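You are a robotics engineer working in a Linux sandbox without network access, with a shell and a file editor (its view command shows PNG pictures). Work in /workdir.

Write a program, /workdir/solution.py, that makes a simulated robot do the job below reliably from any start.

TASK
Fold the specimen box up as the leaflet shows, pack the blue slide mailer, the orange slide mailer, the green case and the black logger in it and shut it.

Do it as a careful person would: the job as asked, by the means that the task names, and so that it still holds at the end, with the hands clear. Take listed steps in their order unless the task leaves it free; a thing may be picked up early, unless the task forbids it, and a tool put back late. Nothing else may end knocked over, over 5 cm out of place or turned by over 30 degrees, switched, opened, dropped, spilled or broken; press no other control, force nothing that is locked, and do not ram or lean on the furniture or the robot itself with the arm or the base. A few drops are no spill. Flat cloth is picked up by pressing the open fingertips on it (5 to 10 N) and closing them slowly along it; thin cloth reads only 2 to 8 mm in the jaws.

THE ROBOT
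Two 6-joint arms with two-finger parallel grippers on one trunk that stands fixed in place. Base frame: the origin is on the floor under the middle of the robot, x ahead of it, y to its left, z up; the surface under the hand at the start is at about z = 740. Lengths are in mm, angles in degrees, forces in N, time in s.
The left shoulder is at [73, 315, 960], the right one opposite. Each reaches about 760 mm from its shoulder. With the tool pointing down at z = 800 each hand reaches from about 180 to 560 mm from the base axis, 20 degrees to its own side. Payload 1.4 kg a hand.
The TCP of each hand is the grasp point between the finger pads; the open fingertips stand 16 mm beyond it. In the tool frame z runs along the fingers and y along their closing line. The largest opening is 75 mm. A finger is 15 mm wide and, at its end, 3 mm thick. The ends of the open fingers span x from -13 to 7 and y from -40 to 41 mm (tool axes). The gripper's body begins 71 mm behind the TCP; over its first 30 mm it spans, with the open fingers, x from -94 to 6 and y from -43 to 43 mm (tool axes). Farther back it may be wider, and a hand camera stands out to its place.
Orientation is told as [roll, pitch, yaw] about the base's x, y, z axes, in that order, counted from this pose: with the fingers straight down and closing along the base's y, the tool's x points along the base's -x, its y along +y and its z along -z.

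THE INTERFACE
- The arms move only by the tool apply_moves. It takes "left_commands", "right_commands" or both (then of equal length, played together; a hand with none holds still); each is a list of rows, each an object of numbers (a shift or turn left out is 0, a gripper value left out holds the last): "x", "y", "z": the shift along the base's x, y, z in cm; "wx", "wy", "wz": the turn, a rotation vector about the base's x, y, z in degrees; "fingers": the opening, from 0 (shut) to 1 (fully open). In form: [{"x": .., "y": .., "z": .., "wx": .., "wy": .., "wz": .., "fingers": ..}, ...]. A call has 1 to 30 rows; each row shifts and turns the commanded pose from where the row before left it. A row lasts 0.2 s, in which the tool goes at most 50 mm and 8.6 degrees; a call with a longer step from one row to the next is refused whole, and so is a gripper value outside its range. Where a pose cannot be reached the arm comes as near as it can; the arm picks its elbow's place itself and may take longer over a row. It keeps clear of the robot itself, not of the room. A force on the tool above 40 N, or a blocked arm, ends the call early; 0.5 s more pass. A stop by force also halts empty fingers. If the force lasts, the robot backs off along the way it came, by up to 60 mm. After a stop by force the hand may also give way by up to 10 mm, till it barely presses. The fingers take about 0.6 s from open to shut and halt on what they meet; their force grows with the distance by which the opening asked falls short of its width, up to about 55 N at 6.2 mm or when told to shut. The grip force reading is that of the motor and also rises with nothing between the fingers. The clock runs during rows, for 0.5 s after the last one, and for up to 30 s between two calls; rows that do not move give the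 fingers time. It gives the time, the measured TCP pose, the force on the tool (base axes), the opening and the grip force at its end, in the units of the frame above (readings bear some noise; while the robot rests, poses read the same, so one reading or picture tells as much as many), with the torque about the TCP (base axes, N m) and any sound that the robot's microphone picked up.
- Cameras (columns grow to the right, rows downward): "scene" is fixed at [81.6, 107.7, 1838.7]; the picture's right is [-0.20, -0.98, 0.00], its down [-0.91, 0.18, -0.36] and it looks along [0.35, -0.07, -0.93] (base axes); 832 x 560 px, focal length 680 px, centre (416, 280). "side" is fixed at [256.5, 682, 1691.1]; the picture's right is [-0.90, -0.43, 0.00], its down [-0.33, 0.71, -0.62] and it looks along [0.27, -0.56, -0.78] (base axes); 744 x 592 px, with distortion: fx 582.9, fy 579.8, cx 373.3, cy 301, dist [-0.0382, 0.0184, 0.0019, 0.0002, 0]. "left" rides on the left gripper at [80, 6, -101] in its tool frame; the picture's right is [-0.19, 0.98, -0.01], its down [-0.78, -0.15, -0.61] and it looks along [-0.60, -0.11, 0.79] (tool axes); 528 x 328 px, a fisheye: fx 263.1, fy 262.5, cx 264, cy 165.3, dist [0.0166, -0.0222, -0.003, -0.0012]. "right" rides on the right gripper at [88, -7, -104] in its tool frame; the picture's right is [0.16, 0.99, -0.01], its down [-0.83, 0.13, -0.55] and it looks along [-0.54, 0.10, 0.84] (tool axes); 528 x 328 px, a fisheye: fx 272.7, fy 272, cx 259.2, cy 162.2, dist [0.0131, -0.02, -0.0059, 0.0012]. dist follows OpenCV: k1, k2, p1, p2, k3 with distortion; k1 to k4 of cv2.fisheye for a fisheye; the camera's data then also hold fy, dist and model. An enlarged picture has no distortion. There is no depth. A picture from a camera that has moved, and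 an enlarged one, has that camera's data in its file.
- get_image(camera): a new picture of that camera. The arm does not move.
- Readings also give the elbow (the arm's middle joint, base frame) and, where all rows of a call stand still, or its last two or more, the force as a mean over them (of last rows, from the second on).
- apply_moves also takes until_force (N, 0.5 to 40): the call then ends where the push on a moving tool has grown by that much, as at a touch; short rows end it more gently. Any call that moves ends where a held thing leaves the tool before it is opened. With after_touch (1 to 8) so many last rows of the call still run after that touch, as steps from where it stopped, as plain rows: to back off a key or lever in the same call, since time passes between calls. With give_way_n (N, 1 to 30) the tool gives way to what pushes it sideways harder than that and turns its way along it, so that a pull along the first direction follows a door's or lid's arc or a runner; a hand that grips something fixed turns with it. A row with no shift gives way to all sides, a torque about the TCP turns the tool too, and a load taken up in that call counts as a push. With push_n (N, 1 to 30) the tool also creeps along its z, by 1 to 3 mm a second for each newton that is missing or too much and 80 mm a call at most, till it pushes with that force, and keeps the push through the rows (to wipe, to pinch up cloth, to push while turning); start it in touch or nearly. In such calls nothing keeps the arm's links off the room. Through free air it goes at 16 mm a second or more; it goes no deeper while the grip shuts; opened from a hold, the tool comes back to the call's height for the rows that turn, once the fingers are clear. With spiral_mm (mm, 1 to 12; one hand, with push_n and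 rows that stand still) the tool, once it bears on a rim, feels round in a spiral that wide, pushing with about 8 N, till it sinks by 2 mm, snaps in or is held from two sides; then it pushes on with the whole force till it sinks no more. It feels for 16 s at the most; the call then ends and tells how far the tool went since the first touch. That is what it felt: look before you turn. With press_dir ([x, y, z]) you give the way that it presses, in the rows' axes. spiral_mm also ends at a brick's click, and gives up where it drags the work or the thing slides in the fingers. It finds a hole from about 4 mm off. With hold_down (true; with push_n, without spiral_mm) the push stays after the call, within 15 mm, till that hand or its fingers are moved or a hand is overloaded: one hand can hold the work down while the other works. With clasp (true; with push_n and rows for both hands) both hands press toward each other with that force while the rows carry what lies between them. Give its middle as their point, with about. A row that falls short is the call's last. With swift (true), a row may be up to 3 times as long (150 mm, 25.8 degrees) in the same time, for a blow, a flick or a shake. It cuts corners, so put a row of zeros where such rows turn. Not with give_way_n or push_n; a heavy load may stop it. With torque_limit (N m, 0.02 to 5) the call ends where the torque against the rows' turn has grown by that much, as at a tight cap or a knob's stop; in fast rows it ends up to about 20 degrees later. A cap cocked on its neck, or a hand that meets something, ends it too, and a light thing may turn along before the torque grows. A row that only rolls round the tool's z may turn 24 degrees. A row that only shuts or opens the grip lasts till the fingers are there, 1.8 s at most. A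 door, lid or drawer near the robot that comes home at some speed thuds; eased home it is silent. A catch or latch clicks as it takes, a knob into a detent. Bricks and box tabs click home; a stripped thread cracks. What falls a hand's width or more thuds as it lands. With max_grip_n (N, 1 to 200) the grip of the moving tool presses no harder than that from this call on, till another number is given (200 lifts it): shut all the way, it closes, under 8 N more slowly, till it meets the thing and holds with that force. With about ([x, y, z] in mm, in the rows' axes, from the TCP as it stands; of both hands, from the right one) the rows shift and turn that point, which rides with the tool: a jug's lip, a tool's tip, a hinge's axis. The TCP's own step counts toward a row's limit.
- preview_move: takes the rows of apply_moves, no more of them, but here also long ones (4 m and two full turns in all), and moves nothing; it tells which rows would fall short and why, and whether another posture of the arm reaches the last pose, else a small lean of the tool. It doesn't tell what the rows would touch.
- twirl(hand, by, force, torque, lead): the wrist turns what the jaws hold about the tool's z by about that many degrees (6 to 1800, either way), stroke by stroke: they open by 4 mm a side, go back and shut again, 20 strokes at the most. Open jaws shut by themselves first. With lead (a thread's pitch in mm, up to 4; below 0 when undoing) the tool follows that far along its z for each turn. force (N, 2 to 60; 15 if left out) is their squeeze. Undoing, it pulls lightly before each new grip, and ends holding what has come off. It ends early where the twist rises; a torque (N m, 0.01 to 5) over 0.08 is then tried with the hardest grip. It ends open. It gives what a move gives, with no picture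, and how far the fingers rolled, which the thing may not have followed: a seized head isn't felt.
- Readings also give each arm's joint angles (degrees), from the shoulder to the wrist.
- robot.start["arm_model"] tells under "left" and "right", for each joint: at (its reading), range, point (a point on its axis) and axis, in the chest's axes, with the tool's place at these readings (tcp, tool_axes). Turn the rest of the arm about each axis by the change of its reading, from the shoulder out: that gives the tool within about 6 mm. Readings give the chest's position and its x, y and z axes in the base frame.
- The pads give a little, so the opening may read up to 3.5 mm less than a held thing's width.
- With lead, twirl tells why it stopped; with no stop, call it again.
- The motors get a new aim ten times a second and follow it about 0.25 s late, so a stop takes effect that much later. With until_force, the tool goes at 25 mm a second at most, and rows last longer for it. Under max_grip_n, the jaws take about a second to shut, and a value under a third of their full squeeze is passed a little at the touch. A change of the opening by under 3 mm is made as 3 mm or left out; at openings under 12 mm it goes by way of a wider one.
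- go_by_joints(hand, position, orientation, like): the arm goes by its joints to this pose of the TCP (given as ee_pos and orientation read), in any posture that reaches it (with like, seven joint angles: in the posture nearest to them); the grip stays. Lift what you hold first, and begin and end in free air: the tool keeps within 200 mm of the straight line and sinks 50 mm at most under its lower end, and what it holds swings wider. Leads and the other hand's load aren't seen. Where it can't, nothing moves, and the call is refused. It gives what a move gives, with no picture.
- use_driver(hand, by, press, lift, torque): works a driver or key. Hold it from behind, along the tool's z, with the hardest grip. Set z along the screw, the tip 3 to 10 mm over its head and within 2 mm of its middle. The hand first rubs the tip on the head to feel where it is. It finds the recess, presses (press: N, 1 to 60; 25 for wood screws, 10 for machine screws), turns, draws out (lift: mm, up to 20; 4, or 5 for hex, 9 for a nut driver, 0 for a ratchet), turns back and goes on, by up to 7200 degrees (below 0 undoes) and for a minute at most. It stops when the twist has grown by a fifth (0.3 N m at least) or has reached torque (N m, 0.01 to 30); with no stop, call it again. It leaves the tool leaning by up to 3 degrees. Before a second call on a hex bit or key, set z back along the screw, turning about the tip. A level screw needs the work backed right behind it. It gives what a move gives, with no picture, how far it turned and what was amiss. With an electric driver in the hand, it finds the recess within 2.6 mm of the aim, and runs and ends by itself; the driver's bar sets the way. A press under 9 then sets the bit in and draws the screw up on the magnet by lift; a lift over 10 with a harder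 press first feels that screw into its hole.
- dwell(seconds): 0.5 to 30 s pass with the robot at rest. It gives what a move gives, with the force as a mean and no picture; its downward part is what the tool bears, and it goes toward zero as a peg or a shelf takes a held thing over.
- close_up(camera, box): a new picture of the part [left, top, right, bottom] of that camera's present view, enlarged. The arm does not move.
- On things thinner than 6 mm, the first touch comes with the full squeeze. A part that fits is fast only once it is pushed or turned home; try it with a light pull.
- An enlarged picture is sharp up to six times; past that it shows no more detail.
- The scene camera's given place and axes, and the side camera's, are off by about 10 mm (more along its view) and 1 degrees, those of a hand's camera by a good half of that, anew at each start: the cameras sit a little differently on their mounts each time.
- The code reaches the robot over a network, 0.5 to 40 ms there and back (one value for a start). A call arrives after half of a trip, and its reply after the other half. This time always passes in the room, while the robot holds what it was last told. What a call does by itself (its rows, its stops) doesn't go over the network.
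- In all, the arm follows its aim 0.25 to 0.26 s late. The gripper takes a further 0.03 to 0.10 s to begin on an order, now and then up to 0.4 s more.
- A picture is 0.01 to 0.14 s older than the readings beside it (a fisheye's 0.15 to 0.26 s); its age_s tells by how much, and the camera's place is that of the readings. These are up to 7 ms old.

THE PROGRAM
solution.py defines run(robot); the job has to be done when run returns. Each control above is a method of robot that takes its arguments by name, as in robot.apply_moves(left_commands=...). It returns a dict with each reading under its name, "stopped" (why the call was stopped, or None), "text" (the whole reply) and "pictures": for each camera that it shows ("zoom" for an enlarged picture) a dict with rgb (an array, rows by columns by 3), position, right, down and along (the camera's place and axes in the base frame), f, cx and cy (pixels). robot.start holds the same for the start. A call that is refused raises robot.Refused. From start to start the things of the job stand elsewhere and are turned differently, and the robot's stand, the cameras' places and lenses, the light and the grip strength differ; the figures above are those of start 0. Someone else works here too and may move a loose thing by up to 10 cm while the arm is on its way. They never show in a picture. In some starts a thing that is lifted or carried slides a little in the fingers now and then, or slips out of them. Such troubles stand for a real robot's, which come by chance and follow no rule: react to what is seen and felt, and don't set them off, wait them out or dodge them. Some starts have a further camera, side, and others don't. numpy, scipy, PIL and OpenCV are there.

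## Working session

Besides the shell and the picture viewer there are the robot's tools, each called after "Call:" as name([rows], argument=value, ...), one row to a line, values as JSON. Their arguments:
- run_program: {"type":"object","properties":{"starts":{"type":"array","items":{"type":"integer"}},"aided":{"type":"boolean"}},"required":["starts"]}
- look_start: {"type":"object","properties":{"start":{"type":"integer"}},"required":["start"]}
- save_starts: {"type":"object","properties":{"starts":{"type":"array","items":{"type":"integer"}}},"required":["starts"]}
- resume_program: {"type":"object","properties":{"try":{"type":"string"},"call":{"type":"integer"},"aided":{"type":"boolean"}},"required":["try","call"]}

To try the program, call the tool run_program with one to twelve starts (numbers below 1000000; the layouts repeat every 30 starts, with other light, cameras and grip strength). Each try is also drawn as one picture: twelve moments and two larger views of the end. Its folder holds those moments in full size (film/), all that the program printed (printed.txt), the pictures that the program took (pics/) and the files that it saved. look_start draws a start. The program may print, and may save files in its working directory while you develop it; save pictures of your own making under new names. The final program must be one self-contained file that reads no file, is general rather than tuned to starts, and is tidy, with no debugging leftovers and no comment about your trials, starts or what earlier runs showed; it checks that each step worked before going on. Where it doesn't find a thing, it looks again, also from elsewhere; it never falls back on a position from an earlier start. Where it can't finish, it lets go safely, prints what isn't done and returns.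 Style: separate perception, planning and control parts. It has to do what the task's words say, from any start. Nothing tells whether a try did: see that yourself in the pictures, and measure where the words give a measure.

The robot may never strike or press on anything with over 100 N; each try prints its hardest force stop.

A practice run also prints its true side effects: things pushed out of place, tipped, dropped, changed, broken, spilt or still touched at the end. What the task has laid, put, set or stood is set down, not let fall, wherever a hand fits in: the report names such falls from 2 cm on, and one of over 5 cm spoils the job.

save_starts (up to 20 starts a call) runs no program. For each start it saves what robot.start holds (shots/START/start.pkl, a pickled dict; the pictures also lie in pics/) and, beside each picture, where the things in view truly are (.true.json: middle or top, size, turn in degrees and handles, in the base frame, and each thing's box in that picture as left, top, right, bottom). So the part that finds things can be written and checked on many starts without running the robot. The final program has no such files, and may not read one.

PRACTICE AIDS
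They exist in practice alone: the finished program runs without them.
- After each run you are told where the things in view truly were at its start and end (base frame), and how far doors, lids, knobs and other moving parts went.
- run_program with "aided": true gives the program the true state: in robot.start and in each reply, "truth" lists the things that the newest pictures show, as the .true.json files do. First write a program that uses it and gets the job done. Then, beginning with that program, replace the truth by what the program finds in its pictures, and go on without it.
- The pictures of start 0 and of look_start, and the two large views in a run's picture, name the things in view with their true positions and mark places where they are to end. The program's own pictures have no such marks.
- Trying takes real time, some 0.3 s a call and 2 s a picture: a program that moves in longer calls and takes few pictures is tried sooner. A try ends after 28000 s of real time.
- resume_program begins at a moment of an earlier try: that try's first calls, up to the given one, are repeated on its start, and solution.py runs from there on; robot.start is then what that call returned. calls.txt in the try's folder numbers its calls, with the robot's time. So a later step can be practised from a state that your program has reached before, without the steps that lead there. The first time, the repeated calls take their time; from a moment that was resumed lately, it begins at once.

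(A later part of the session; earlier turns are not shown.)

```bash
cd /workdir; ls; ls src dev runs | head -120; wc -l src/*.py dev/*.py
```

```text
Run022 (resume 020@10): walls+4 ears OK (call 92 = before raise_front, 112 = before roll_front). Lift got 15mm lag at 54deg (cause?). raise_front OK. roll_front FAILED: front wall went to 95 (stop), ears pushed to 120, inner wall landed on ears.
Roll failure analysis: with sides at 80 the front wall passes between them and levers ears in. Need sides >=86 (pinch to 146deg; ears bend back ~2.7deg/deg past 133; near wall needs blank yawed +20). Ridge crease folds first, inner stays ~14 until ridge is down. Keep >=8deg joint-limit margin (offsets).
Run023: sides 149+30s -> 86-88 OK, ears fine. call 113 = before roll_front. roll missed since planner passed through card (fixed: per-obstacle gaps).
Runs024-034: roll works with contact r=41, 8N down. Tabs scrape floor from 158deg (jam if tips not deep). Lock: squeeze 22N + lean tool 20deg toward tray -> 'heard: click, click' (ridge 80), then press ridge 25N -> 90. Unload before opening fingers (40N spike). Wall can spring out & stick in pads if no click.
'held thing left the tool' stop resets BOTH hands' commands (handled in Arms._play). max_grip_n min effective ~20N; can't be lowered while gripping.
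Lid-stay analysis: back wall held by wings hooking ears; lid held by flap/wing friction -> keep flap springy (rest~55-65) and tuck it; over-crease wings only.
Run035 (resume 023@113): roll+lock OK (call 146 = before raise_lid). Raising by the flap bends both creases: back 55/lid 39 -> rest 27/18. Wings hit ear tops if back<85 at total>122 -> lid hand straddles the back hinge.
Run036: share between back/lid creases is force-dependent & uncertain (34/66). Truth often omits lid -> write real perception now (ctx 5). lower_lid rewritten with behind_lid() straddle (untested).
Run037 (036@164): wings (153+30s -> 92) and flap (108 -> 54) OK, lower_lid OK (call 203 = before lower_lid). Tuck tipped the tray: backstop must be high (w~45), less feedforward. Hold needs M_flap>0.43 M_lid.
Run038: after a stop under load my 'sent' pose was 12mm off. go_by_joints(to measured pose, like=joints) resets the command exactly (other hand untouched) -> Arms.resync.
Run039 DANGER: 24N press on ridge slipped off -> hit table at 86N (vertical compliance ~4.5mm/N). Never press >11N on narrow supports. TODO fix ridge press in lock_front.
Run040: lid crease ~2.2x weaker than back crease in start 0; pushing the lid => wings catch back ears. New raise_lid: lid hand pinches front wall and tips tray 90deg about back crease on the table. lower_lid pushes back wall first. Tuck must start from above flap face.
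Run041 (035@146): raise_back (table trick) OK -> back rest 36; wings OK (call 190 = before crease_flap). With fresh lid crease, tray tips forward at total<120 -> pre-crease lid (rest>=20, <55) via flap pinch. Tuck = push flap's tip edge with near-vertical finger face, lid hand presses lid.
dev
pics
runs
shots
solution.py
src
start0
dev:
__pycache__
cal0.py
coll.py
d1.py
d2.py
dry.py
e016.py
e017.py
fit0.py
fitcoll.py
grip.py
harness.py
kin.py
lib.py
m
mont.py
o
oo
rect.py
rig.py
t1.py
t2.py
t3.py
t4.py
t5.py
t6.py
t7.py
t8.py
t9.py
top.py
util.py

runs:
003_start0
004_start0
005_start0
006_start0
007_start0
008_start0
009_start0
010_start0
011_start0
012_start0
013_start0
014_start0
015_start0
016_start0
017_start0
018_start0
019_start0
020_start0
021_start0
022_start0
023_start0
024_start0
025_start0
026_start0
027_start0
028_start0
029_start0
030_start0
031_start0
032_start0
033_start0
034_start0
035_start0
036_start0
037_start0
038_start0
039_start0
040_start0
041_start0

src:
a_geometry.py
c_clearance.py
d_grips.py
e_control.py
f_hands.py
g_folding.py
   269 src/a_geometry.py
   159 src/c_clearance.py
    78 src/d_grips.py
   200 src/e_control.py
    78 src/f_hands.py
   325 src/g_folding.py
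    27 dev/cal0.py
    33 dev/coll.py
    12 dev/d1.py
    15 dev/d2.py
    81 dev/dry.py
    35 dev/e016.py
    30 dev/e017.py
    64 dev/fit0.py
    15 dev/fitcoll.py
    19 dev/grip.py
    78 dev/harness.py
    50 dev/kin.py
     4 dev/lib.py
    11 dev/mont.py
    15 dev/rect.py
   107 dev/rig.py
     7 dev/t1.py
    16 dev/t2.py
    18 dev/t3.py
    31 dev/t4.py
    20 dev/t5.py
    26 dev/t6.py
    26 dev/t7.py
    22 dev/t8.py
    19 dev/t9.py
    17 dev/top.py
    20 dev/util.py
  1927 total
```

```bash
cd /workdir; cat src/a_geometry.py src/c_clearance.py
```

```text
"""Folds the specimen box, packs the four items into it and shuts it.

Parts: geometry (arm and box models), perception, planning, control and the job itself.
Lengths are in mm, angles in degrees, forces in N.
"""
import re
from collections import namedtuple

import cv2
import numpy as np
from scipy.ndimage import map_coordinates
from scipy.optimize import least_squares

# ======================================================================================
# Geometry: vectors, arm model
# ======================================================================================

HANDS = ('left', 'right')
SIDE = {'left': 1, 'right': -1}
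U, V, W = np.eye(3)
TIP = np.array([0, 0, 17.0])                    # end of the shut fingers, tool frame
WRIST = np.array([-44.0, 0, -166.3])            # wrist centre, tool frame
UPPER_ARM, FOREARM, WRIST_LINK, ELBOW_CRANK = 264.0, 252.2, 74.0, 13.76
JOINT_LOW = np.array([-148, -88, 2, -88, 2, -118.0])
JOINT_HIGH = np.array([173, 118, 175, 88, 178, 118.0])
JOINT_STIFFNESS = np.array([80, 80, 80, 10, 10, 10.0])      # N m / rad
FULL_OPENING = 75.0


class Trouble(Exception):
    """A step of the job did not work."""


def vec(*values):
    return np.array(values, float)


def unit(v):
    return np.asarray(v, float) / np.linalg.norm(v)


def cross(a, b):
    return np.array([a[1] * b[2] - a[2] * b[1], a[2] * b[0] - a[0] * b[2], a[0] * b[1] - a[1] * b[0]])


def sin(degrees):
    return np.sin(np.radians(degrees))


def cos(degrees):
    return np.cos(np.radians(degrees))


def heading(v):
    return np.degrees(np.arctan2(v[1], v[0]))


def wrap(degrees):
    return (degrees + 180) % 360 - 180


def rot(turn):
    """Rotation matrix of a rotation vector."""
    return cv2.Rodrigues(np.radians(np.asarray(turn, float)))[0]


def turn_of(R):
    """Rotation vector of a rotation matrix."""
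    return np.degrees(cv2.Rodrigues(np.ascontiguousarray(R))[0].ravel())


def tool_axes(along, camera):
    """Tool orientation with the fingers along a direction and the camera toward another."""
    z = unit(along)
    x = unit(camera - z * (camera @ z))
    return np.stack([x, cross(z, x), z], 1)


def read_pose(reply, hand):
    roll, pitch, yaw = reply[hand + '_orientation']
    R = rot(yaw * W) @ rot(pitch * V) @ rot(roll * U) @ np.diag([-1.0, 1, -1])
    return np.array(reply[hand + '_ee_pos'], float), R


def shoulder(hand):
    return vec(60, 300 * SIDE[hand], 960)


def inverse(hand, p, R):
    """Joint angles of a TCP pose, and how much room they leave (below 0: out of reach)."""
    s = SIDE[hand]
    d = p + R @ WRIST - shoulder(hand)
    azimuth = heading(d)
    out, across = vec(cos(azimuth), sin(azimuth), 0), vec(-sin(azimuth), cos(azimuth), 0)
    z = R[:, 2]
    pitch = (np.degrees(np.arctan2(z @ out, z[2])) + 30) % 360 - 30
    a, b = np.hypot(d[0], d[1]) - 20 - WRIST_LINK * sin(pitch), d[2] - WRIST_LINK * cos(pitch)
    span = np.hypot(a, b)
    bend = np.degrees(np.arccos(np.clip((span ** 2 - UPPER_ARM ** 2 - FOREARM ** 2) / (2 * UPPER_ARM * FOREARM), -1, 1)))
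    q2 = np.degrees(np.arctan2(a, b) - np.arctan2(FOREARM * sin(bend), UPPER_ARM + FOREARM * cos(bend)))
    q3 = bend + ELBOW_CRANK
    q5 = 90 + s * np.degrees(np.arcsin(np.clip(z @ across, -1, 1)))
    t = R.T @ (sin(pitch) * W - cos(pitch) * out)
    q = vec(-s * azimuth, q2, q3, pitch - q2 - q3, q5, -s * np.degrees(np.arctan2(t[1], -t[0])))
    return q, min((q - JOINT_LOW).min(), (JOINT_HIGH - q).min(), (UPPER_ARM + FOREARM - span) / 2)


Chain = namedtuple('Chain', 'p R points axes')


def forward(hand, q):
    """TCP pose, and a point and the axis of every joint."""
    s = SIDE[hand]
    out = vec(cos(q[0]), -s * sin(q[0]), 0)
    across = cross(W, out)

    def toward(pitch):
        return sin(pitch) * out + cos(pitch) * W

    pitch = q[1] + q[2] + q[3]
    root = shoulder(hand) + 20 * out
    elbow = root + UPPER_ARM * toward(q[1])
    cuff = elbow + FOREARM * toward(q[1] + q[2] - ELBOW_CRANK)
    wrist = cuff + WRIST_LINK * toward(pitch)
    z = sin(q[4]) * toward(pitch) - s * cos(q[4]) * across
    swing = toward(pitch - 90)
    x = -cos(q[5]) * swing + s * sin(q[5]) * cross(z, swing)
    R = np.stack([x, cross(z, x), z], 1)
    points = np.array([shoulder(hand), root, elbow, cuff, wrist, wrist])
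    axes = np.array([-s * W, across, across, across, s * swing, -s * z])
    return Chain(wrist - R @ WRIST, R, points, axes)


class Aim(namedtuple('Aim', 'p R force torque')):
    """Where a tool truly is to be, and the force and torque (about the TCP) that it is to exert."""

    @staticmethod
    def of(point, R, at=TIP, force=(0, 0, 0)):
        """The tool's point `at` lies at `point` and exerts `force`."""
        force = np.asarray(force, float)
        return Aim(point - R @ at, R, force, cross(R @ at, force))

    def point(self, at=TIP):
        return self.p + self.R @ at

    def shifted(self, shift):
        return self._replace(p=self.p + shift)

    def backed(self, distance):
        return self.pushing((0, 0, 0)).shifted(-distance * self.R[:, 2])

    def pushing(self, force, at=TIP):
        return Aim.of(self.point(at), self.R, at, force)

    def blend(self, other, k):
        R = rot(k * turn_of(other.R @ self.R.T)) @ self.R
        return Aim(self.p + k * (other.p - self.p), R, self.force + k * (other.force - self.force),
                   self.torque + k * (other.torque - self.torque))


def load_deflection(hand, q, aim):
    """How far the soft joints must be commanded past `q` to exert the aim's load."""
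    chain = forward(hand, q)
    moments = np.cross(chain.p - chain.points, aim.force) + aim.torque
    return np.degrees((moments * chain.axes).sum(1) / 1000 / JOINT_STIFFNESS)


def compliance(hand, q):
    """How far the fingertips give for each newton, as a matrix."""
    chain = forward(hand, q)
    levers = np.cross(chain.axes, chain.p + chain.R @ TIP - chain.points)
    return levers.T @ (levers / JOINT_STIFFNESS[:, None]) / 1000


# ======================================================================================
# Geometry: box model
#
# Box frame: origin in the middle of the base, v toward the lid, w up, and u across, away from
# the robot in the working pose. The box is symmetric, so this frame may be a mirrored one.
# ======================================================================================

CARD = 1.5                                      # half the card's thickness
Panel = namedtuple('Panel', 'parent hinge out outline')
SLOTS = [np.array([(31.8, -77.2), (31.8, -72.5), (69, -72.5), (69, -77.2)]) * (s, 1) for s in (1, -1)]


def build_panels():
    def symmetric(*half):
        return np.array(list(half) + [(-u, v) for u, v in half[::-1]], float)

    panels = {
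        'base': Panel(None, 0 * U, U, symmetric((91.5, -81.5), (91.5, 81.5))),
        'front': Panel('base', -81.55 * V, -V, symmetric((92.8, -132.6), (92.8, -87.5), (91.5, -81.5))),
        'ridge': Panel('front', -132.6 * V, -V, symmetric((88.1, -139.4), (88.4, -132.6))),
        'inner': Panel('ridge', -139.4 * V, -V, symmetric(
            (32.7, -188.6), (35, -191.6), (65.7, -191.6), (68, -188.6), (85.5, -188.6), (88.1, -139.4))),
        'back': Panel('base', 81.55 * V, V, symmetric((91.5, 81.5), (91.4, 132.5))),
        'lid': Panel('back', 132.5 * V, V, symmetric((87.1, 132.5), (87.1, 139), (87.1, 279.2), (87.1, 285.5))),
        'flap': Panel('lid', 285.5 * V, V, symmetric((81, 285.5), (70.2, 328))),
    }
    side = np.array([(91.5, -78.1), (142.3, -78.1), (142.3, 78.1), (91.5, 78.1)])
    ear = np.array([(94.9, 78.1), (140.2, 78.1), (140.2, 117.5), (130.1, 137.2), (94.9, 137.2)])
    wing = np.array([(87.1, 139), (96.2, 141.6), (103.2, 146.3), (112, 155.4), (121.3, 169.7), (129.4, 186.2),
                     (129.4, 262), (87.1, 279.2)])
    for name, s in (('far', 1), ('near', -1)):
        panels[name + ' side'] = Panel('base', 91.5 * s * U, s * U, side * (s, 1))
        panels[name + ' front ear'] = Panel(name + ' side', vec(91.5 * s, -78.1, 0), -V, ear * (s, -1))
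        panels[name + ' back ear'] = Panel(name + ' side', vec(91.5 * s, 78.1, 0), V, ear * (s, 1))
        panels[name + ' wing'] = Panel('lid', 87.1 * s * U, s * U, wing * (s, 1))
    return panels


PANELS = build_panels()


class Box:
    """The pose of the box's base and the fold angle of every other panel."""

    def __init__(self, R, t, angles=None):
        self.R, self.t = R, t
        self.angles = dict.fromkeys(PANELS, 0.0) if angles is None else angles
        self._frames = {'base': (R, t)}

    def frame(self, name):
        """Map from the flat blank to the room for the points of a panel."""
        if name not in self._frames:
            panel = PANELS[name]
            R, t = self.frame(panel.parent)
            fold = rot(self.angles[name] * cross(panel.out, W))
            self._frames[name] = R @ fold, t + R @ (panel.hinge - fold @ panel.hinge)
        return self._frames[name]

    def point(self, flat, name='base'):
        R, t = self.frame(name)
        return np.asarray(flat, float) @ R.T + t

    def way(self, flat, name='base'):
        return np.asarray(flat, float) @ self.frame(name)[0].T

    def local(self, point):
        return (point - self.t) @ self.R

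    def folded(self, angles):
        return Box(self.R, self.t, {**self.angles, **angles})

    def moved(self, shift=0.0, turn=(0, 0, 0), about=None):
        """Turned about a point of the room (its own middle if none is given), then shifted."""
        about, R = self.t if about is None else about, rot(turn)
        return Box(R @ self.R, about + R @ (self.t - about) + shift, self.angles)

    def tipped(self, name, angle):
        """Turned about the crease of a panel that stays where it is, till that crease has this angle."""
        R, t = self.frame(name)
        flat = Box(np.eye(3), np.zeros(3), {**self.angles, name: angle})
        R1, t1 = flat.frame(name)
        return Box(R @ R1.T, t - R @ R1.T @ t1, flat.angles)

    def rolled(self, angle):
        """Stood on the foot of one side wall, the far side (below 0: the near side) raised by an angle."""
        return self.moved(turn=angle * cross(self.way(U), W), about=self.point(vec(-93 * np.sign(angle), 0, -CARD)))

    def pitched(self, angle):
        """Stood on the foot of the front wall, the lid's end raised by an angle."""
        return self.moved(turn=angle * cross(self.way(V), W), about=self.point(vec(0, -83, -CARD)))

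    def aim(self, point, along, camera, name='base', force=(0, 0, 0), at=TIP):
        """An aim told in the flat coordinates of a panel."""
        R = tool_axes(self.way(along, name), self.way(camera, name))
        return Aim.of(self.point(point, name), R, at, self.way(force, name))
# ======================================================================================
# Planning: clearances and paths through free air
# ======================================================================================

# Capsules (link, one end, other end, radius). Links: upper arm, forearm, wrist, hand, two fingers.
CAPSULES = [(0, (0, 0, 0), (264, 0, 0), 45), (1, (0, 0, 0), (15, 0, 55), 50), (1, (30, 0, 55), (252, 0, 0), 36),
            (2, (0, -15, 0), (0, 15, 0), 36), (2, (74, 0, 45), (74, 0, 75), 36), (2, (25, 0, 45), (50, 0, 70), 32),
            (3, (-44, 0, -166), (-44, 0, -95), 33), (3, (-80, 26, -76), (-8, 26, -76), 21),
            (3, (-80, -26, -76), (-8, -26, -76), 21), (3, (-14, 0, -115), (85, 0, -113), 10),
            (3, (95, 0, -112), (96, 0, -111), 22)]
CAPSULES += [(link, *c) for link in (4, 5) for c in (
    ((0, 2, 14), (0, 12, -55), 8), ((-10, 3, 5), (-50, 10, -45), 8), ((-85, 10, -60), (0, 15, -58), 15))]
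CAPSULE_LINK = np.array([c[0] for c in CAPSULES])
CAPSULE_ENDS = np.array([c[1:3] for c in CAPSULES], float)
CAPSULE_RADIUS = np.array([c[3] for c in CAPSULES], float)
FINGERS_FROM = 11
PLATE_MIDDLE, PLATE_HALF = vec(40, 0, 853), vec(122, 427, 42)       # the plate that carries the arms


def finger_skin():
    """Points on one finger, its pad at y = 0."""
    points = []
    for depth in np.arange(0, 55, 4.0):
        back, front, thick = -6 - 0.94 * depth, 6 + 0.1 * depth, 3 + 0.3 * depth
        points += [(x, y, 17 - depth) for x in np.linspace(back, front, 4) for y in (0, thick)]
    return np.array(points)


FINGER_SKIN = finger_skin()


def link_frames(hand, q, opening):
    chain = forward(hand, q)
    joints, across = chain.points[1:5], chain.axes[1]
    origins, frames = list(joints[:3]), []
    for a, b in zip(joints, joints[1:]):
        x = unit(b - a)
        frames.append(np.stack([x, across, cross(x, across)], 1))
    half = chain.R[:, 1] * opening / 2
    origins += [chain.p, chain.p + half, chain.p - half]
    frames += [chain.R, chain.R, chain.R * vec(1, -1, 1)]
    return np.array(origins), np.array(frames)


class Posture:
    """The space that an arm takes up."""

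    def __init__(self, hand, q, opening):
        origins, frames = link_frames(hand, q, opening)
        self.ends = origins[CAPSULE_LINK, None] + np.einsum('kij,knj->kni', frames[CAPSULE_LINK], CAPSULE_ENDS)
        self.fingers = np.vstack([FINGER_SKIN @ frames[k].T + origins[k] for k in (4, 5)])

    def balls(self, fine=False):
        """Centres and radii of balls that fill the arm; with `fine`, the fingers' true skin is used."""
        keep = np.arange(len(CAPSULES)) > 1
        if fine:
            keep[FINGERS_FROM:] = False
            keep[[-1, -4]] = True
        a, b = self.ends[keep, 0], self.ends[keep, 1]
        centres = (a + (b - a) * np.linspace(0, 1, 7)[:, None, None]).reshape(-1, 3)
        radii = np.tile(CAPSULE_RADIUS[keep], 7)
        if fine:
            return np.vstack([centres, self.fingers]), np.r_[radii, np.zeros(len(self.fingers))]
        return centres, radii

    def gap_to_arm(self, other):
        a, c = self.ends[:, None, 0], other.ends[None, :, 0]
        d1, d2, r = self.ends[:, None, 1] - a, other.ends[None, :, 1] - c, a - c
        l1, l2, b = (d1 * d1).sum(-1), (d2 * d2).sum(-1), (d1 * d2).sum(-1)
        r1, r2 = (d1 * r).sum(-1), (d2 * r).sum(-1)
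        s = np.clip((b * r2 - r1 * l2) / np.maximum(l1 * l2 - b * b, 1e-9), 0, 1)
        t = np.clip((b * s + r2) / l2, 0, 1)
        s = np.clip((b * t - r1) / l1, 0, 1)
        distance = np.linalg.norm(r + d1 * s[..., None] - d2 * t[..., None], axis=-1)
        return (distance - CAPSULE_RADIUS[:, None] - CAPSULE_RADIUS).min()

    def gap_to_block(self, middle, half, R=np.eye(3), fine=False):
        centres, radii = self.balls(fine)
        beyond = np.abs((centres - middle) @ R) - half
        return (np.linalg.norm(np.maximum(beyond, 0), axis=1) + np.minimum(beyond.max(1), 0) - radii).min()

    def gap_to_plate(self):
        return self.gap_to_block(PLATE_MIDDLE, PLATE_HALF)

    def gap_to_level(self, height):
        centres, radii = self.balls(fine=True)
        return (centres[:, 2] - radii).min() - height

    def gap_to_panel(self, box, name):
        low, high = PANELS[name].outline.min(0), PANELS[name].outline.max(0)
        middle = box.point([*(low + high) / 2, 0], name)
        return self.gap_to_block(middle, vec(*(high - low) / 2, CARD), box.frame(name)[0], fine=True)

    def gap_to_box(self, box, but=()):
        return min(self.gap_to_panel(box, name) for name in PANELS if name not in but)


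class Room:
    """What is known of the things around the arms."""

    def __init__(self):
        self.table = None                       # height of the table top
        self.box = None
        self.blocks = {}                        # name: (middle, half size, axes) of things to keep off

    def gaps(self, posture, other):
        """For each obstacle, how much more room a travelling arm has than it needs."""
        gaps = [posture.gap_to_arm(other) - 28, posture.gap_to_plate() - 28, posture.gap_to_level(self.table) - 35]
        gaps += [posture.gap_to_block(*block) - 20 for block in self.blocks.values()]
        if self.box is not None:
            gaps.append(posture.gap_to_box(self.box) - 20)
        return np.array(gaps)


def parked(hand):
    """A pose at the robot's side from which the arm hides nothing."""
    return Aim.of(vec(270, 400 * SIDE[hand], 925), tool_axes(-W, vec(-1, 0, 0)))


def joint_line(q0, q1, stride=1.0):
    count = int(np.ceil((np.abs(q1 - q0) / vec(4, 4, 4, 7, 7, 7)).max() / stride + 1e-6))
    return q0 + (q1 - q0) * np.linspace(0, 1, count + 1)[1:, None]


def free_path(hand, q0, q1, opening, other, room):
    """Joint angles along a way through free air, or None. Near its ends it may be as tight as they are."""
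    def gaps(q):
        return room.gaps(Posture(hand, q, opening), other)

    def needed(q):
        return np.minimum(0, np.minimum(*(g - 3 + 0.5 * np.abs(q - end)[:3].max() for g, end in ends)))

    def clear(a, b):
        key = a.tobytes() + b.tobytes()
        if key not in known:
            known[key] = all((gaps(q) >= needed(q)).all() for q in chance.permutation(joint_line(a, b, 0.6)))
        return known[key]

    def retreats(q):
        p, R = forward(hand, q)[:2]
        inward = unit((shoulder(hand) - p) * vec(1, 1, 0))
        found = [q]
        for back, up in ((0, 40), (60, 0), (0, 90), (70, 70), (0, 150)):
            options = (inverse(hand, p - back * R[:, 2] + up * W + pull * inward, R) for pull in (0, 30, 60))
            found += [there for there, reach in options if reach > 10][:1]
        return found

    def length(route):
        return sum(len(joint_line(a, b)) for a, b in zip(route, route[1:]))

    known, ends, chance = {}, [(gaps(q0), q0), (gaps(q1), q1)], np.random.default_rng(0)
    rest = inverse(hand, *parked(hand)[:2])[0]
    pairs = [(a, b) for a in retreats(q0) for b in retreats(q1)]
    detours = (q0 + q1 + rest) / 3 + chance.normal(size=(60, 6)) * vec(20, 15, 15, 20, 20, 40)
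    for middle in [[], [rest]] + [[q] for q in np.clip(detours, JOINT_LOW + 10, JOINT_HIGH - 10)]:
        for route in sorted(([q0, a, *middle, b, q1] for a, b in pairs), key=length):
            if all(clear(a, b) for a, b in zip(route, route[1:])):
                return np.vstack([joint_line(a, b) for a, b in zip(route, route[1:]) if a is not b])
    return None
```

```bash
cd /workdir; cat src/d_grips.py src/e_control.py
```

```text
# ======================================================================================
# Planning: grips on the card
# ======================================================================================


class Grip(namedtuple('Grip', 'panel point along camera')):
    """A pinch on a panel: place of the fingertips, their direction and the camera's side, in flat coordinates."""

    def on(self, box, force=(0, 0, 0)):
        return box.aim(self.point, self.along, self.camera, self.panel).pushing(force)


def leaning(direction, toward, angle):
    """The direction of fingers whose hand leans over toward one side."""
    return cos(angle) * direction - sin(angle) * toward


def wall_grip(name, end, lean, v=0.0, depth=26.0):
    """On a side wall, by the hand at that end of the box (1: the lid's, -1: the front)."""
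    out = PANELS[name].out
    return Grip(name, (142.3 - depth) * out + v * V, leaning(-out, end * V, lean), end * V)


def ear_grip(name, lean=0.0):
    """On an ear's top edge. The wrist's range decides on which side the camera is."""
    panel = PANELS[name]
    top = PANELS[panel.parent].out
    near = top @ U < 0
    point = 126 * top + (78.1 + (38 if near else 44)) * panel.out
    return Grip(name, point, leaning(-top, panel.out, lean), -panel.out if near else panel.out)


def wing_grip(name):
    """On a wing's front end."""
    out = PANELS[name].out
    return Grip(name, 113 * out + 243 * V, leaning(-out, V, 68), V - out)


FRONT_GRIP = Grip('front', vec(0, -105, 3.4), V, -U)            # on the finished, double front wall
FLAP_GRIP = Grip('flap', vec(0, 304, 0), leaning(-V, -U, 25), -U)


def propped(flat, tool):
    """The state of a blank that stands on its far crease with its near wall in the fingers, and that grip."""
    tip, along = flat.local(tool.point()) - 91.5 * U, tool.R[:, 2] @ flat.R
    a, d = tip[::2], unit(along[::2])
    to_crease = -(a @ d) - np.sqrt(max((a @ d) ** 2 - a @ a + 183 ** 2, 0))
    to_crease = np.clip(to_crease, 10, 45)
    tipped = heading((a + to_crease * d) * (-1, 1))
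    box = flat.tipped('far side', tipped).folded({'near side': heading(d * (1, -1)) - tipped})
    return box, wall_grip('near side', 1, np.degrees(np.arcsin(-along[1])), tip[1], 50.8 - to_crease)


def behind_lid(box, reach, push, down=None):
    """Aim and opening of a hand that pushes the back wall with one fingertip and has the other on the lid."""
    wall, lid = box.point(vec(0, 120, -3), 'back'), box.point(vec(0, 132.5 + reach, -3), 'lid')
    chord = (lid - wall) @ box.R
    lean, opening = min(heading(chord[1:] * (-1, 1)), 72), min(np.linalg.norm(chord) - 3, FULL_OPENING)
    R = tool_axes(box.way(leaning(leaning(-W, V, lean), -U, 12)), box.way(-U))
    lower_tip = TIP - np.sign(R[2, 1]) * (opening / 2 + CARD) * V
    return Aim.of(wall, R, lower_tip, box.way(vec(0, -push, -(reach / 30 if down is None else down)))), opening


def touching(hand, point, force=(0, 0, 0)):
    """Shut fingertips on a point, the hand leaning toward its shoulder as far as the reach needs."""
    inward = (shoulder(hand) - point) * vec(1, 1, 0)
    lean = np.interp(np.linalg.norm(inward), (380, 700), (8, 52))
    return Aim.of(point, tool_axes(leaning(-W, unit(inward), lean), inward), TIP + 6 * U, force)


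def springs_back_to(angle, held=0.0):
    """The angle that a crease keeps after it was held at another for so many seconds."""
    return np.interp(held, (0, 4, 12, 30), (0.54, 0.59, 0.61, 0.64)) * max(angle - 11, 0)


def steps(start, end, step):
    """Values after `start` up to `end`, about `step` apart."""
    return np.linspace(start, end, max(1, int(np.ceil(abs(end - start) / step))) + 1)[1:]
# ======================================================================================
# Control
# ======================================================================================

FRICTION_LAG = vec(0.35, 0.3, 0.35, 0.35, 0.4, 0.3)     # how far each joint trails its command
ROW_SHIFT, ROW_TURN, ROWS_PER_CALL = 45.0, 8.0, 30
Command = namedtuple('Command', 'p R opening')


class Dropped(Trouble):
    """A held thing left the fingers."""


class Arm:
    """Turns true aims into commands for one soft, slightly misread arm."""

    def __init__(self, hand, reply):
        self.hand = hand
        self.offsets = np.zeros(6)              # true joint angles minus read ones
        self.opening = reply[hand + '_grip_width']
        self.rebase(reply)

    def rebase(self, reply):
        """Takes the place where the arm stands as its aim."""
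        self.sent = read_pose(reply, self.hand)
        self.lead, self.extra = np.zeros(6), np.zeros(3)
        self.q = self.joints(reply)
        self.aim = Aim.of(*forward(self.hand, self.q)[:2], at=np.zeros(3))

    def joints(self, reply):
        return inverse(self.hand, *read_pose(reply, self.hand))[0] + self.offsets

    def command(self, aim):
        """The commanded pose and opening that bring the tool to an aim."""
        q, room = inverse(self.hand, aim.p, aim.R)
        if room < 0:
            raise Trouble(f'the {self.hand} hand cannot reach {aim.point().round()}')
        self.lead = np.clip(self.lead + 1.5 * (q - self.q), -FRICTION_LAG, FRICTION_LAG)
        self.q, self.aim = q, aim
        bend = load_deflection(self.hand, q, aim) + load_deflection(self.hand, q, aim.pushing(self.extra))
        return Command(*forward(self.hand, q + bend + self.lead - self.offsets)[:2], self.opening)

    def posture(self):
        return Posture(self.hand, self.q, self.opening)


class Arms:
    """Moves both arms along aims and keeps the newest readings."""

    def __init__(self, robot):
        self.robot, self.reply = robot, robot.start
        self.arm = {hand: Arm(hand, self.reply) for hand in HANDS}
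        self.clicks = 0                         # how many have been heard so far

    def call(self, control, **arguments):
        reply = getattr(self.robot, control)(**arguments)
        if 'left_ee_pos' in reply:
            self.reply = reply
        self.clicks += sum(line.count('click') for line in reply['text'].splitlines() if line.startswith('heard'))
        return reply

    def aim(self, hand):
        return self.arm[hand].aim

    def where(self, hand):
        """Where the tool truly is."""
        return Aim.of(*forward(hand, self.arm[hand].joints(self.reply))[:2], at=np.zeros(3))

    def width(self, hand):
        return self.reply[hand + '_grip_width']

    def force(self, hand):
        return np.array(self.reply[hand + '_contact_force'], float)

    def wait(self, seconds):
        while seconds > 0:
            self.call('dwell', seconds=float(np.clip(seconds, 0.5, 30)))
            seconds -= 30

    def grip(self, hand, opening, rest=4, **options):
        self.move({hand: []}, {hand: opening}, rest=rest, **options)

    def insist(self, hand, way, most, tolerance=2.0):
        """Pushes harder along a direction, by `most` at the most, till the fingertips are at their aim."""
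        aim, extra = self.aim(hand), 0.0
        for _ in range(6):
            short = (aim.point() - self.where(hand).point()) @ way
            if short < tolerance or extra >= most:
                break
            extra = min(extra + 0.5 + 0.3 * short, most)
            self.move({hand: [aim.pushing(aim.force + extra * way)]})
        return extra

    def settle(self, *hands, most=8.0, tolerance=2.0):
        """Finds the extra force that brings the fingertips to their aim. It stays on till `relax`."""
        for _ in range(4):
            misses = {hand: self.aim(hand).point() - self.where(hand).point() for hand in hands}
            if max(map(np.linalg.norm, misses.values())) < tolerance:
                break
            for hand, miss in misses.items():
                arm = self.arm[hand]
                arm.extra = arm.extra + np.linalg.solve(compliance(hand, arm.q), miss)
                arm.extra *= min(1, most / np.linalg.norm(arm.extra))
            self.move({hand: [self.aim(hand)] for hand in hands})

    def relax(self, *hands):
        for hand in hands:
            self.arm[hand].extra = np.zeros(3)

    def resync(self, hands=HANDS):
        """Makes the read pose the commanded one, which is not known exactly after a stop."""
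        for hand in hands:
            reply = self.reply
            self.arm[hand].sent = read_pose(reply, hand)
            try:
                self.call('go_by_joints', hand=hand, position=list(reply[hand + '_ee_pos']),
                          orientation=list(reply[hand + '_orientation']), like=list(reply[hand + '_joint angles']))
            except self.robot.Refused:
                pass

    def move(self, paths, openings=None, speed=100.0, turning=35.0, rest=1, laden=False, **options):
        """Plays lists of aims, the hands' k-th aims together. An opening is a number, or a list with one per aim.

        Card that slides off a finger is no reason to stop; with `laden`, a thing that leaves the fingers is.
        """
        before = {hand: dict(vars(self.arm[hand])) for hand in paths}
        try:
            plan = self._plan(paths, openings or {}, speed, turning)
        except Trouble:
            for hand, state in before.items():
                vars(self.arm[hand]).update(state)
            raise
        still = plan[-1] if plan else {hand: Command(*self.arm[hand].sent, self.arm[hand].opening) for hand in paths}
        self._play(plan + [still] * rest, laden, options)

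    def _plan(self, paths, openings, speed, turning):
        plan, widths = [], {}
        for hand, width in openings.items():
            if np.ndim(width):
                widths[hand] = list(width)
            else:
                self.arm[hand].opening = width
        for k in range(max(len(path) for path in paths.values())):
            legs = {hand: (self.aim(hand), path[k] if k < len(path) else self.aim(hand)) for hand, path in paths.items()}
            ramps = {hand: (self.arm[hand].opening, w[min(k, len(w) - 1)]) for hand, w in widths.items()}
            count = max(self._rows_needed(a, b, speed, turning) for a, b in legs.values())
            for part in np.arange(1, count + 1) / count:
                for hand, (a, b) in ramps.items():
                    self.arm[hand].opening = a + (b - a) * part
                plan.append(self._commands({hand: a.blend(b, part) for hand, (a, b) in legs.items()}))
        return plan

    def _commands(self, aims):
        return {hand: self.arm[hand].command(aim) for hand, aim in aims.items()}

    @staticmethod
    def _rows_needed(a, b, speed, turning):
        seconds = max(np.linalg.norm(b.point() - a.point()) / speed, np.linalg.norm(turn_of(b.R @ a.R.T)) / turning,
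                      np.linalg.norm(b.force - a.force) / 15)
        return max(1, int(np.ceil(seconds / 0.2 - 0.1)))

    def _short_rows(self, plan):
        """The plan with steps put in wherever one is too long for a row."""
        short, last = [], {hand: self.arm[hand].sent for hand in plan[0]}
        for commands in plan:
            legs = {hand: (c.p - last[hand][0], turn_of(c.R @ last[hand][1].T)) for hand, c in commands.items()}
            count = int(max(max(np.linalg.norm(shift) / ROW_SHIFT, np.linalg.norm(turn) / ROW_TURN)
                            for shift, turn in legs.values())) + 1
            for part in np.arange(1, count + 1) / count:
                short.append({hand: Command(last[hand][0] + part * shift, rot(part * turn) @ last[hand][1], commands[hand].opening)
                              for hand, (shift, turn) in legs.items()})
            last = commands
        return short

    def _row(self, hand, command):
        p, R = self.arm[hand].sent
        self.arm[hand].sent = command[:2]
        values = (*(command.p - p) / 10, *turn_of(command.R @ R.T), np.clip(command.opening / FULL_OPENING, 0, 1))
        return dict(zip(('x', 'y', 'z', 'wx', 'wy', 'wz', 'fingers'), map(float, values)))

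    def _play(self, plan, laden, options):
        while plan:
            plan = self._short_rows(plan)
            part, hands = plan[:ROWS_PER_CALL], list(plan[0])
            rows = {hand + '_commands': [self._row(hand, commands[hand]) for commands in part] for hand in hands}
            reply = self.call('apply_moves', **rows, **options)
            stop = reply['stopped'] or ''
            if 'held thing left' in stop and not laden:
                idle = {hand: Command(*arm.sent, arm.opening) for hand, arm in self.arm.items()}
                row = re.search(r'row (\d+)', stop)
                done = min(int(row.group(1)) if row else len(part), len(plan) - 1)
                plan = [{**idle, **commands} for commands in plan[done:]]
                self.resync()
            elif stop or 'out of reach' in reply['text']:
                for hand in HANDS if stop else hands:
                    self.arm[hand].rebase(reply)
                    self.resync([hand])
                raise (Dropped if 'held thing left' in stop else Trouble)('a move ended early: ' + (stop or 'out of reach'))
            else:
                plan = plan[ROWS_PER_CALL:]
```

```bash
cd /workdir; cat src/f_hands.py; cat solution.py
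```

```text
class Hands:
    """The basic acts of the two hands on the box."""

    def __init__(self, arms, room):
        self.arms, self.room = arms, room
        self.grips = {}                         # hand: its grip on the box

    def travel(self, hand, aim, opening=None):
        """Through free air to an aim."""
        arm, other = self.arms.arm[hand], self.arms.arm[HANDS[hand == 'left']]
        opening = arm.opening if opening is None else opening
        goal, reach = inverse(hand, aim.p, aim.R)
        path = free_path(hand, arm.q, goal, max(opening, arm.opening), other.posture(), self.room) if reach >= 0 else None
        if path is None:
            raise Trouble(f'the {hand} hand has no way to {aim.point().round()}')
        aims = [Aim.of(*forward(hand, q)[:2], at=np.zeros(3)) for q in path]
        self.arms.relax(hand)
        self.arms.move({hand: aims}, {hand: opening}, speed=220, turning=45)

    def park(self, *hands):
        for hand in hands:
            self.travel(hand, parked(hand))

    def press(self, hand, aim, force):
        """Sets the shut fingertips down and presses."""
        self.travel(hand, aim.shifted(45 * W), 0)
        self.arms.move({hand: [aim.shifted(6 * W), aim.pushing(-force * W)]}, speed=60)

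    def lift_off(self, *hands, height=50):
        self.arms.relax(*hands)
        eased = {hand: self.arms.aim(hand).pushing(0 * W) for hand in hands}
        self.arms.move({hand: [aim, aim.shifted(height * W)] for hand, aim in eased.items()})

    def pinch(self, hand, grip, folded=None, opening=FULL_OPENING, standoff=50):
        """Takes a panel between the fingers. With `folded`, shutting them also brings the box to that state."""
        box = self.room.box
        folded = box if folded is None else folded
        aim = grip.on(folded)
        across, panel = aim.R[:, 1], PANELS[grip.panel]
        outward = PANELS[panel.parent].out if grip.panel.endswith(' ear') else panel.out
        edge = grip.point + ((panel.outline @ outward[:2]).max() - grip.point @ outward) * outward
        swing = box.point(edge, grip.panel) - folded.point(edge, grip.panel)
        room = max(opening / 2 - 11, 0)
        around = aim.shifted(swing - np.clip(swing @ across, -room, room) * across)
        self.travel(hand, around.backed(standoff), opening)
        self.arms.move({hand: [around]}, speed=70)
        self.arms.move({hand: [around.blend(aim, k) for k in steps(0, 1, 0.2)]}, {hand: opening * steps(1, 0, 0.2)}, rest=4)
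        dragged = (self.arms.where(hand).point() - aim.point()) @ folded.frame(grip.panel)[0]
        self.grips[hand], self.room.box = grip._replace(point=grip.point + dragged * vec(1, 1, 0)), folded

    def carry(self, boxes, **pace):
        """Brings the box through these states with the hands that hold it."""
        self.arms.move({hand: [grip.on(box) for box in boxes] for hand, grip in self.grips.items()}, **pace)
        self.room.box = boxes[-1]

    def slide(self, R, t):
        """Slides the held box over the table to a pose."""
        box = self.room.box
        turn, shift = wrap(heading(R[:, 0]) - heading(box.R[:, 0])), (t - box.t) * vec(1, 1, 0)
        self.carry([box.moved(k * shift, k * turn * W) for k in steps(0, 1, 0.2)], speed=70)

    def fold(self, angles):
        """Turns creases to these angles by a pinched panel."""
        box = self.room.box
        turns = {name: angle - box.angles[name] for name, angle in angles.items()}
        parts = steps(0, 1, 6 / max(6, *map(abs, turns.values())))
        self.carry([box.folded({name: box.angles[name] + k * turn for name, turn in turns.items()}) for k in parts])

    def crease(self, name, angle, seconds):
        """Holds a pinched panel folded too far, so that it keeps the fold, and eases it back."""
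        self.fold({name: angle})
        self.arms.wait(seconds)
        self.fold({name: springs_back_to(angle, seconds)})

    def release(self, hand, opening=30, standoff=55):
        del self.grips[hand]
        self.arms.grip(hand, opening, rest=3)
        self.arms.move({hand: [self.arms.aim(hand).backed(standoff)]})
import sys; sys.path.insert(0,'/workdir/dev')
from harness import *
def run(robot):
    f=begin(robot,'041'); f.eyes.shots=('side',)
    do(f,"f.crease_flap()","setattr(f.eyes,'shots',('right',))","f.lower_lid()","f.tuck_flap()")
```

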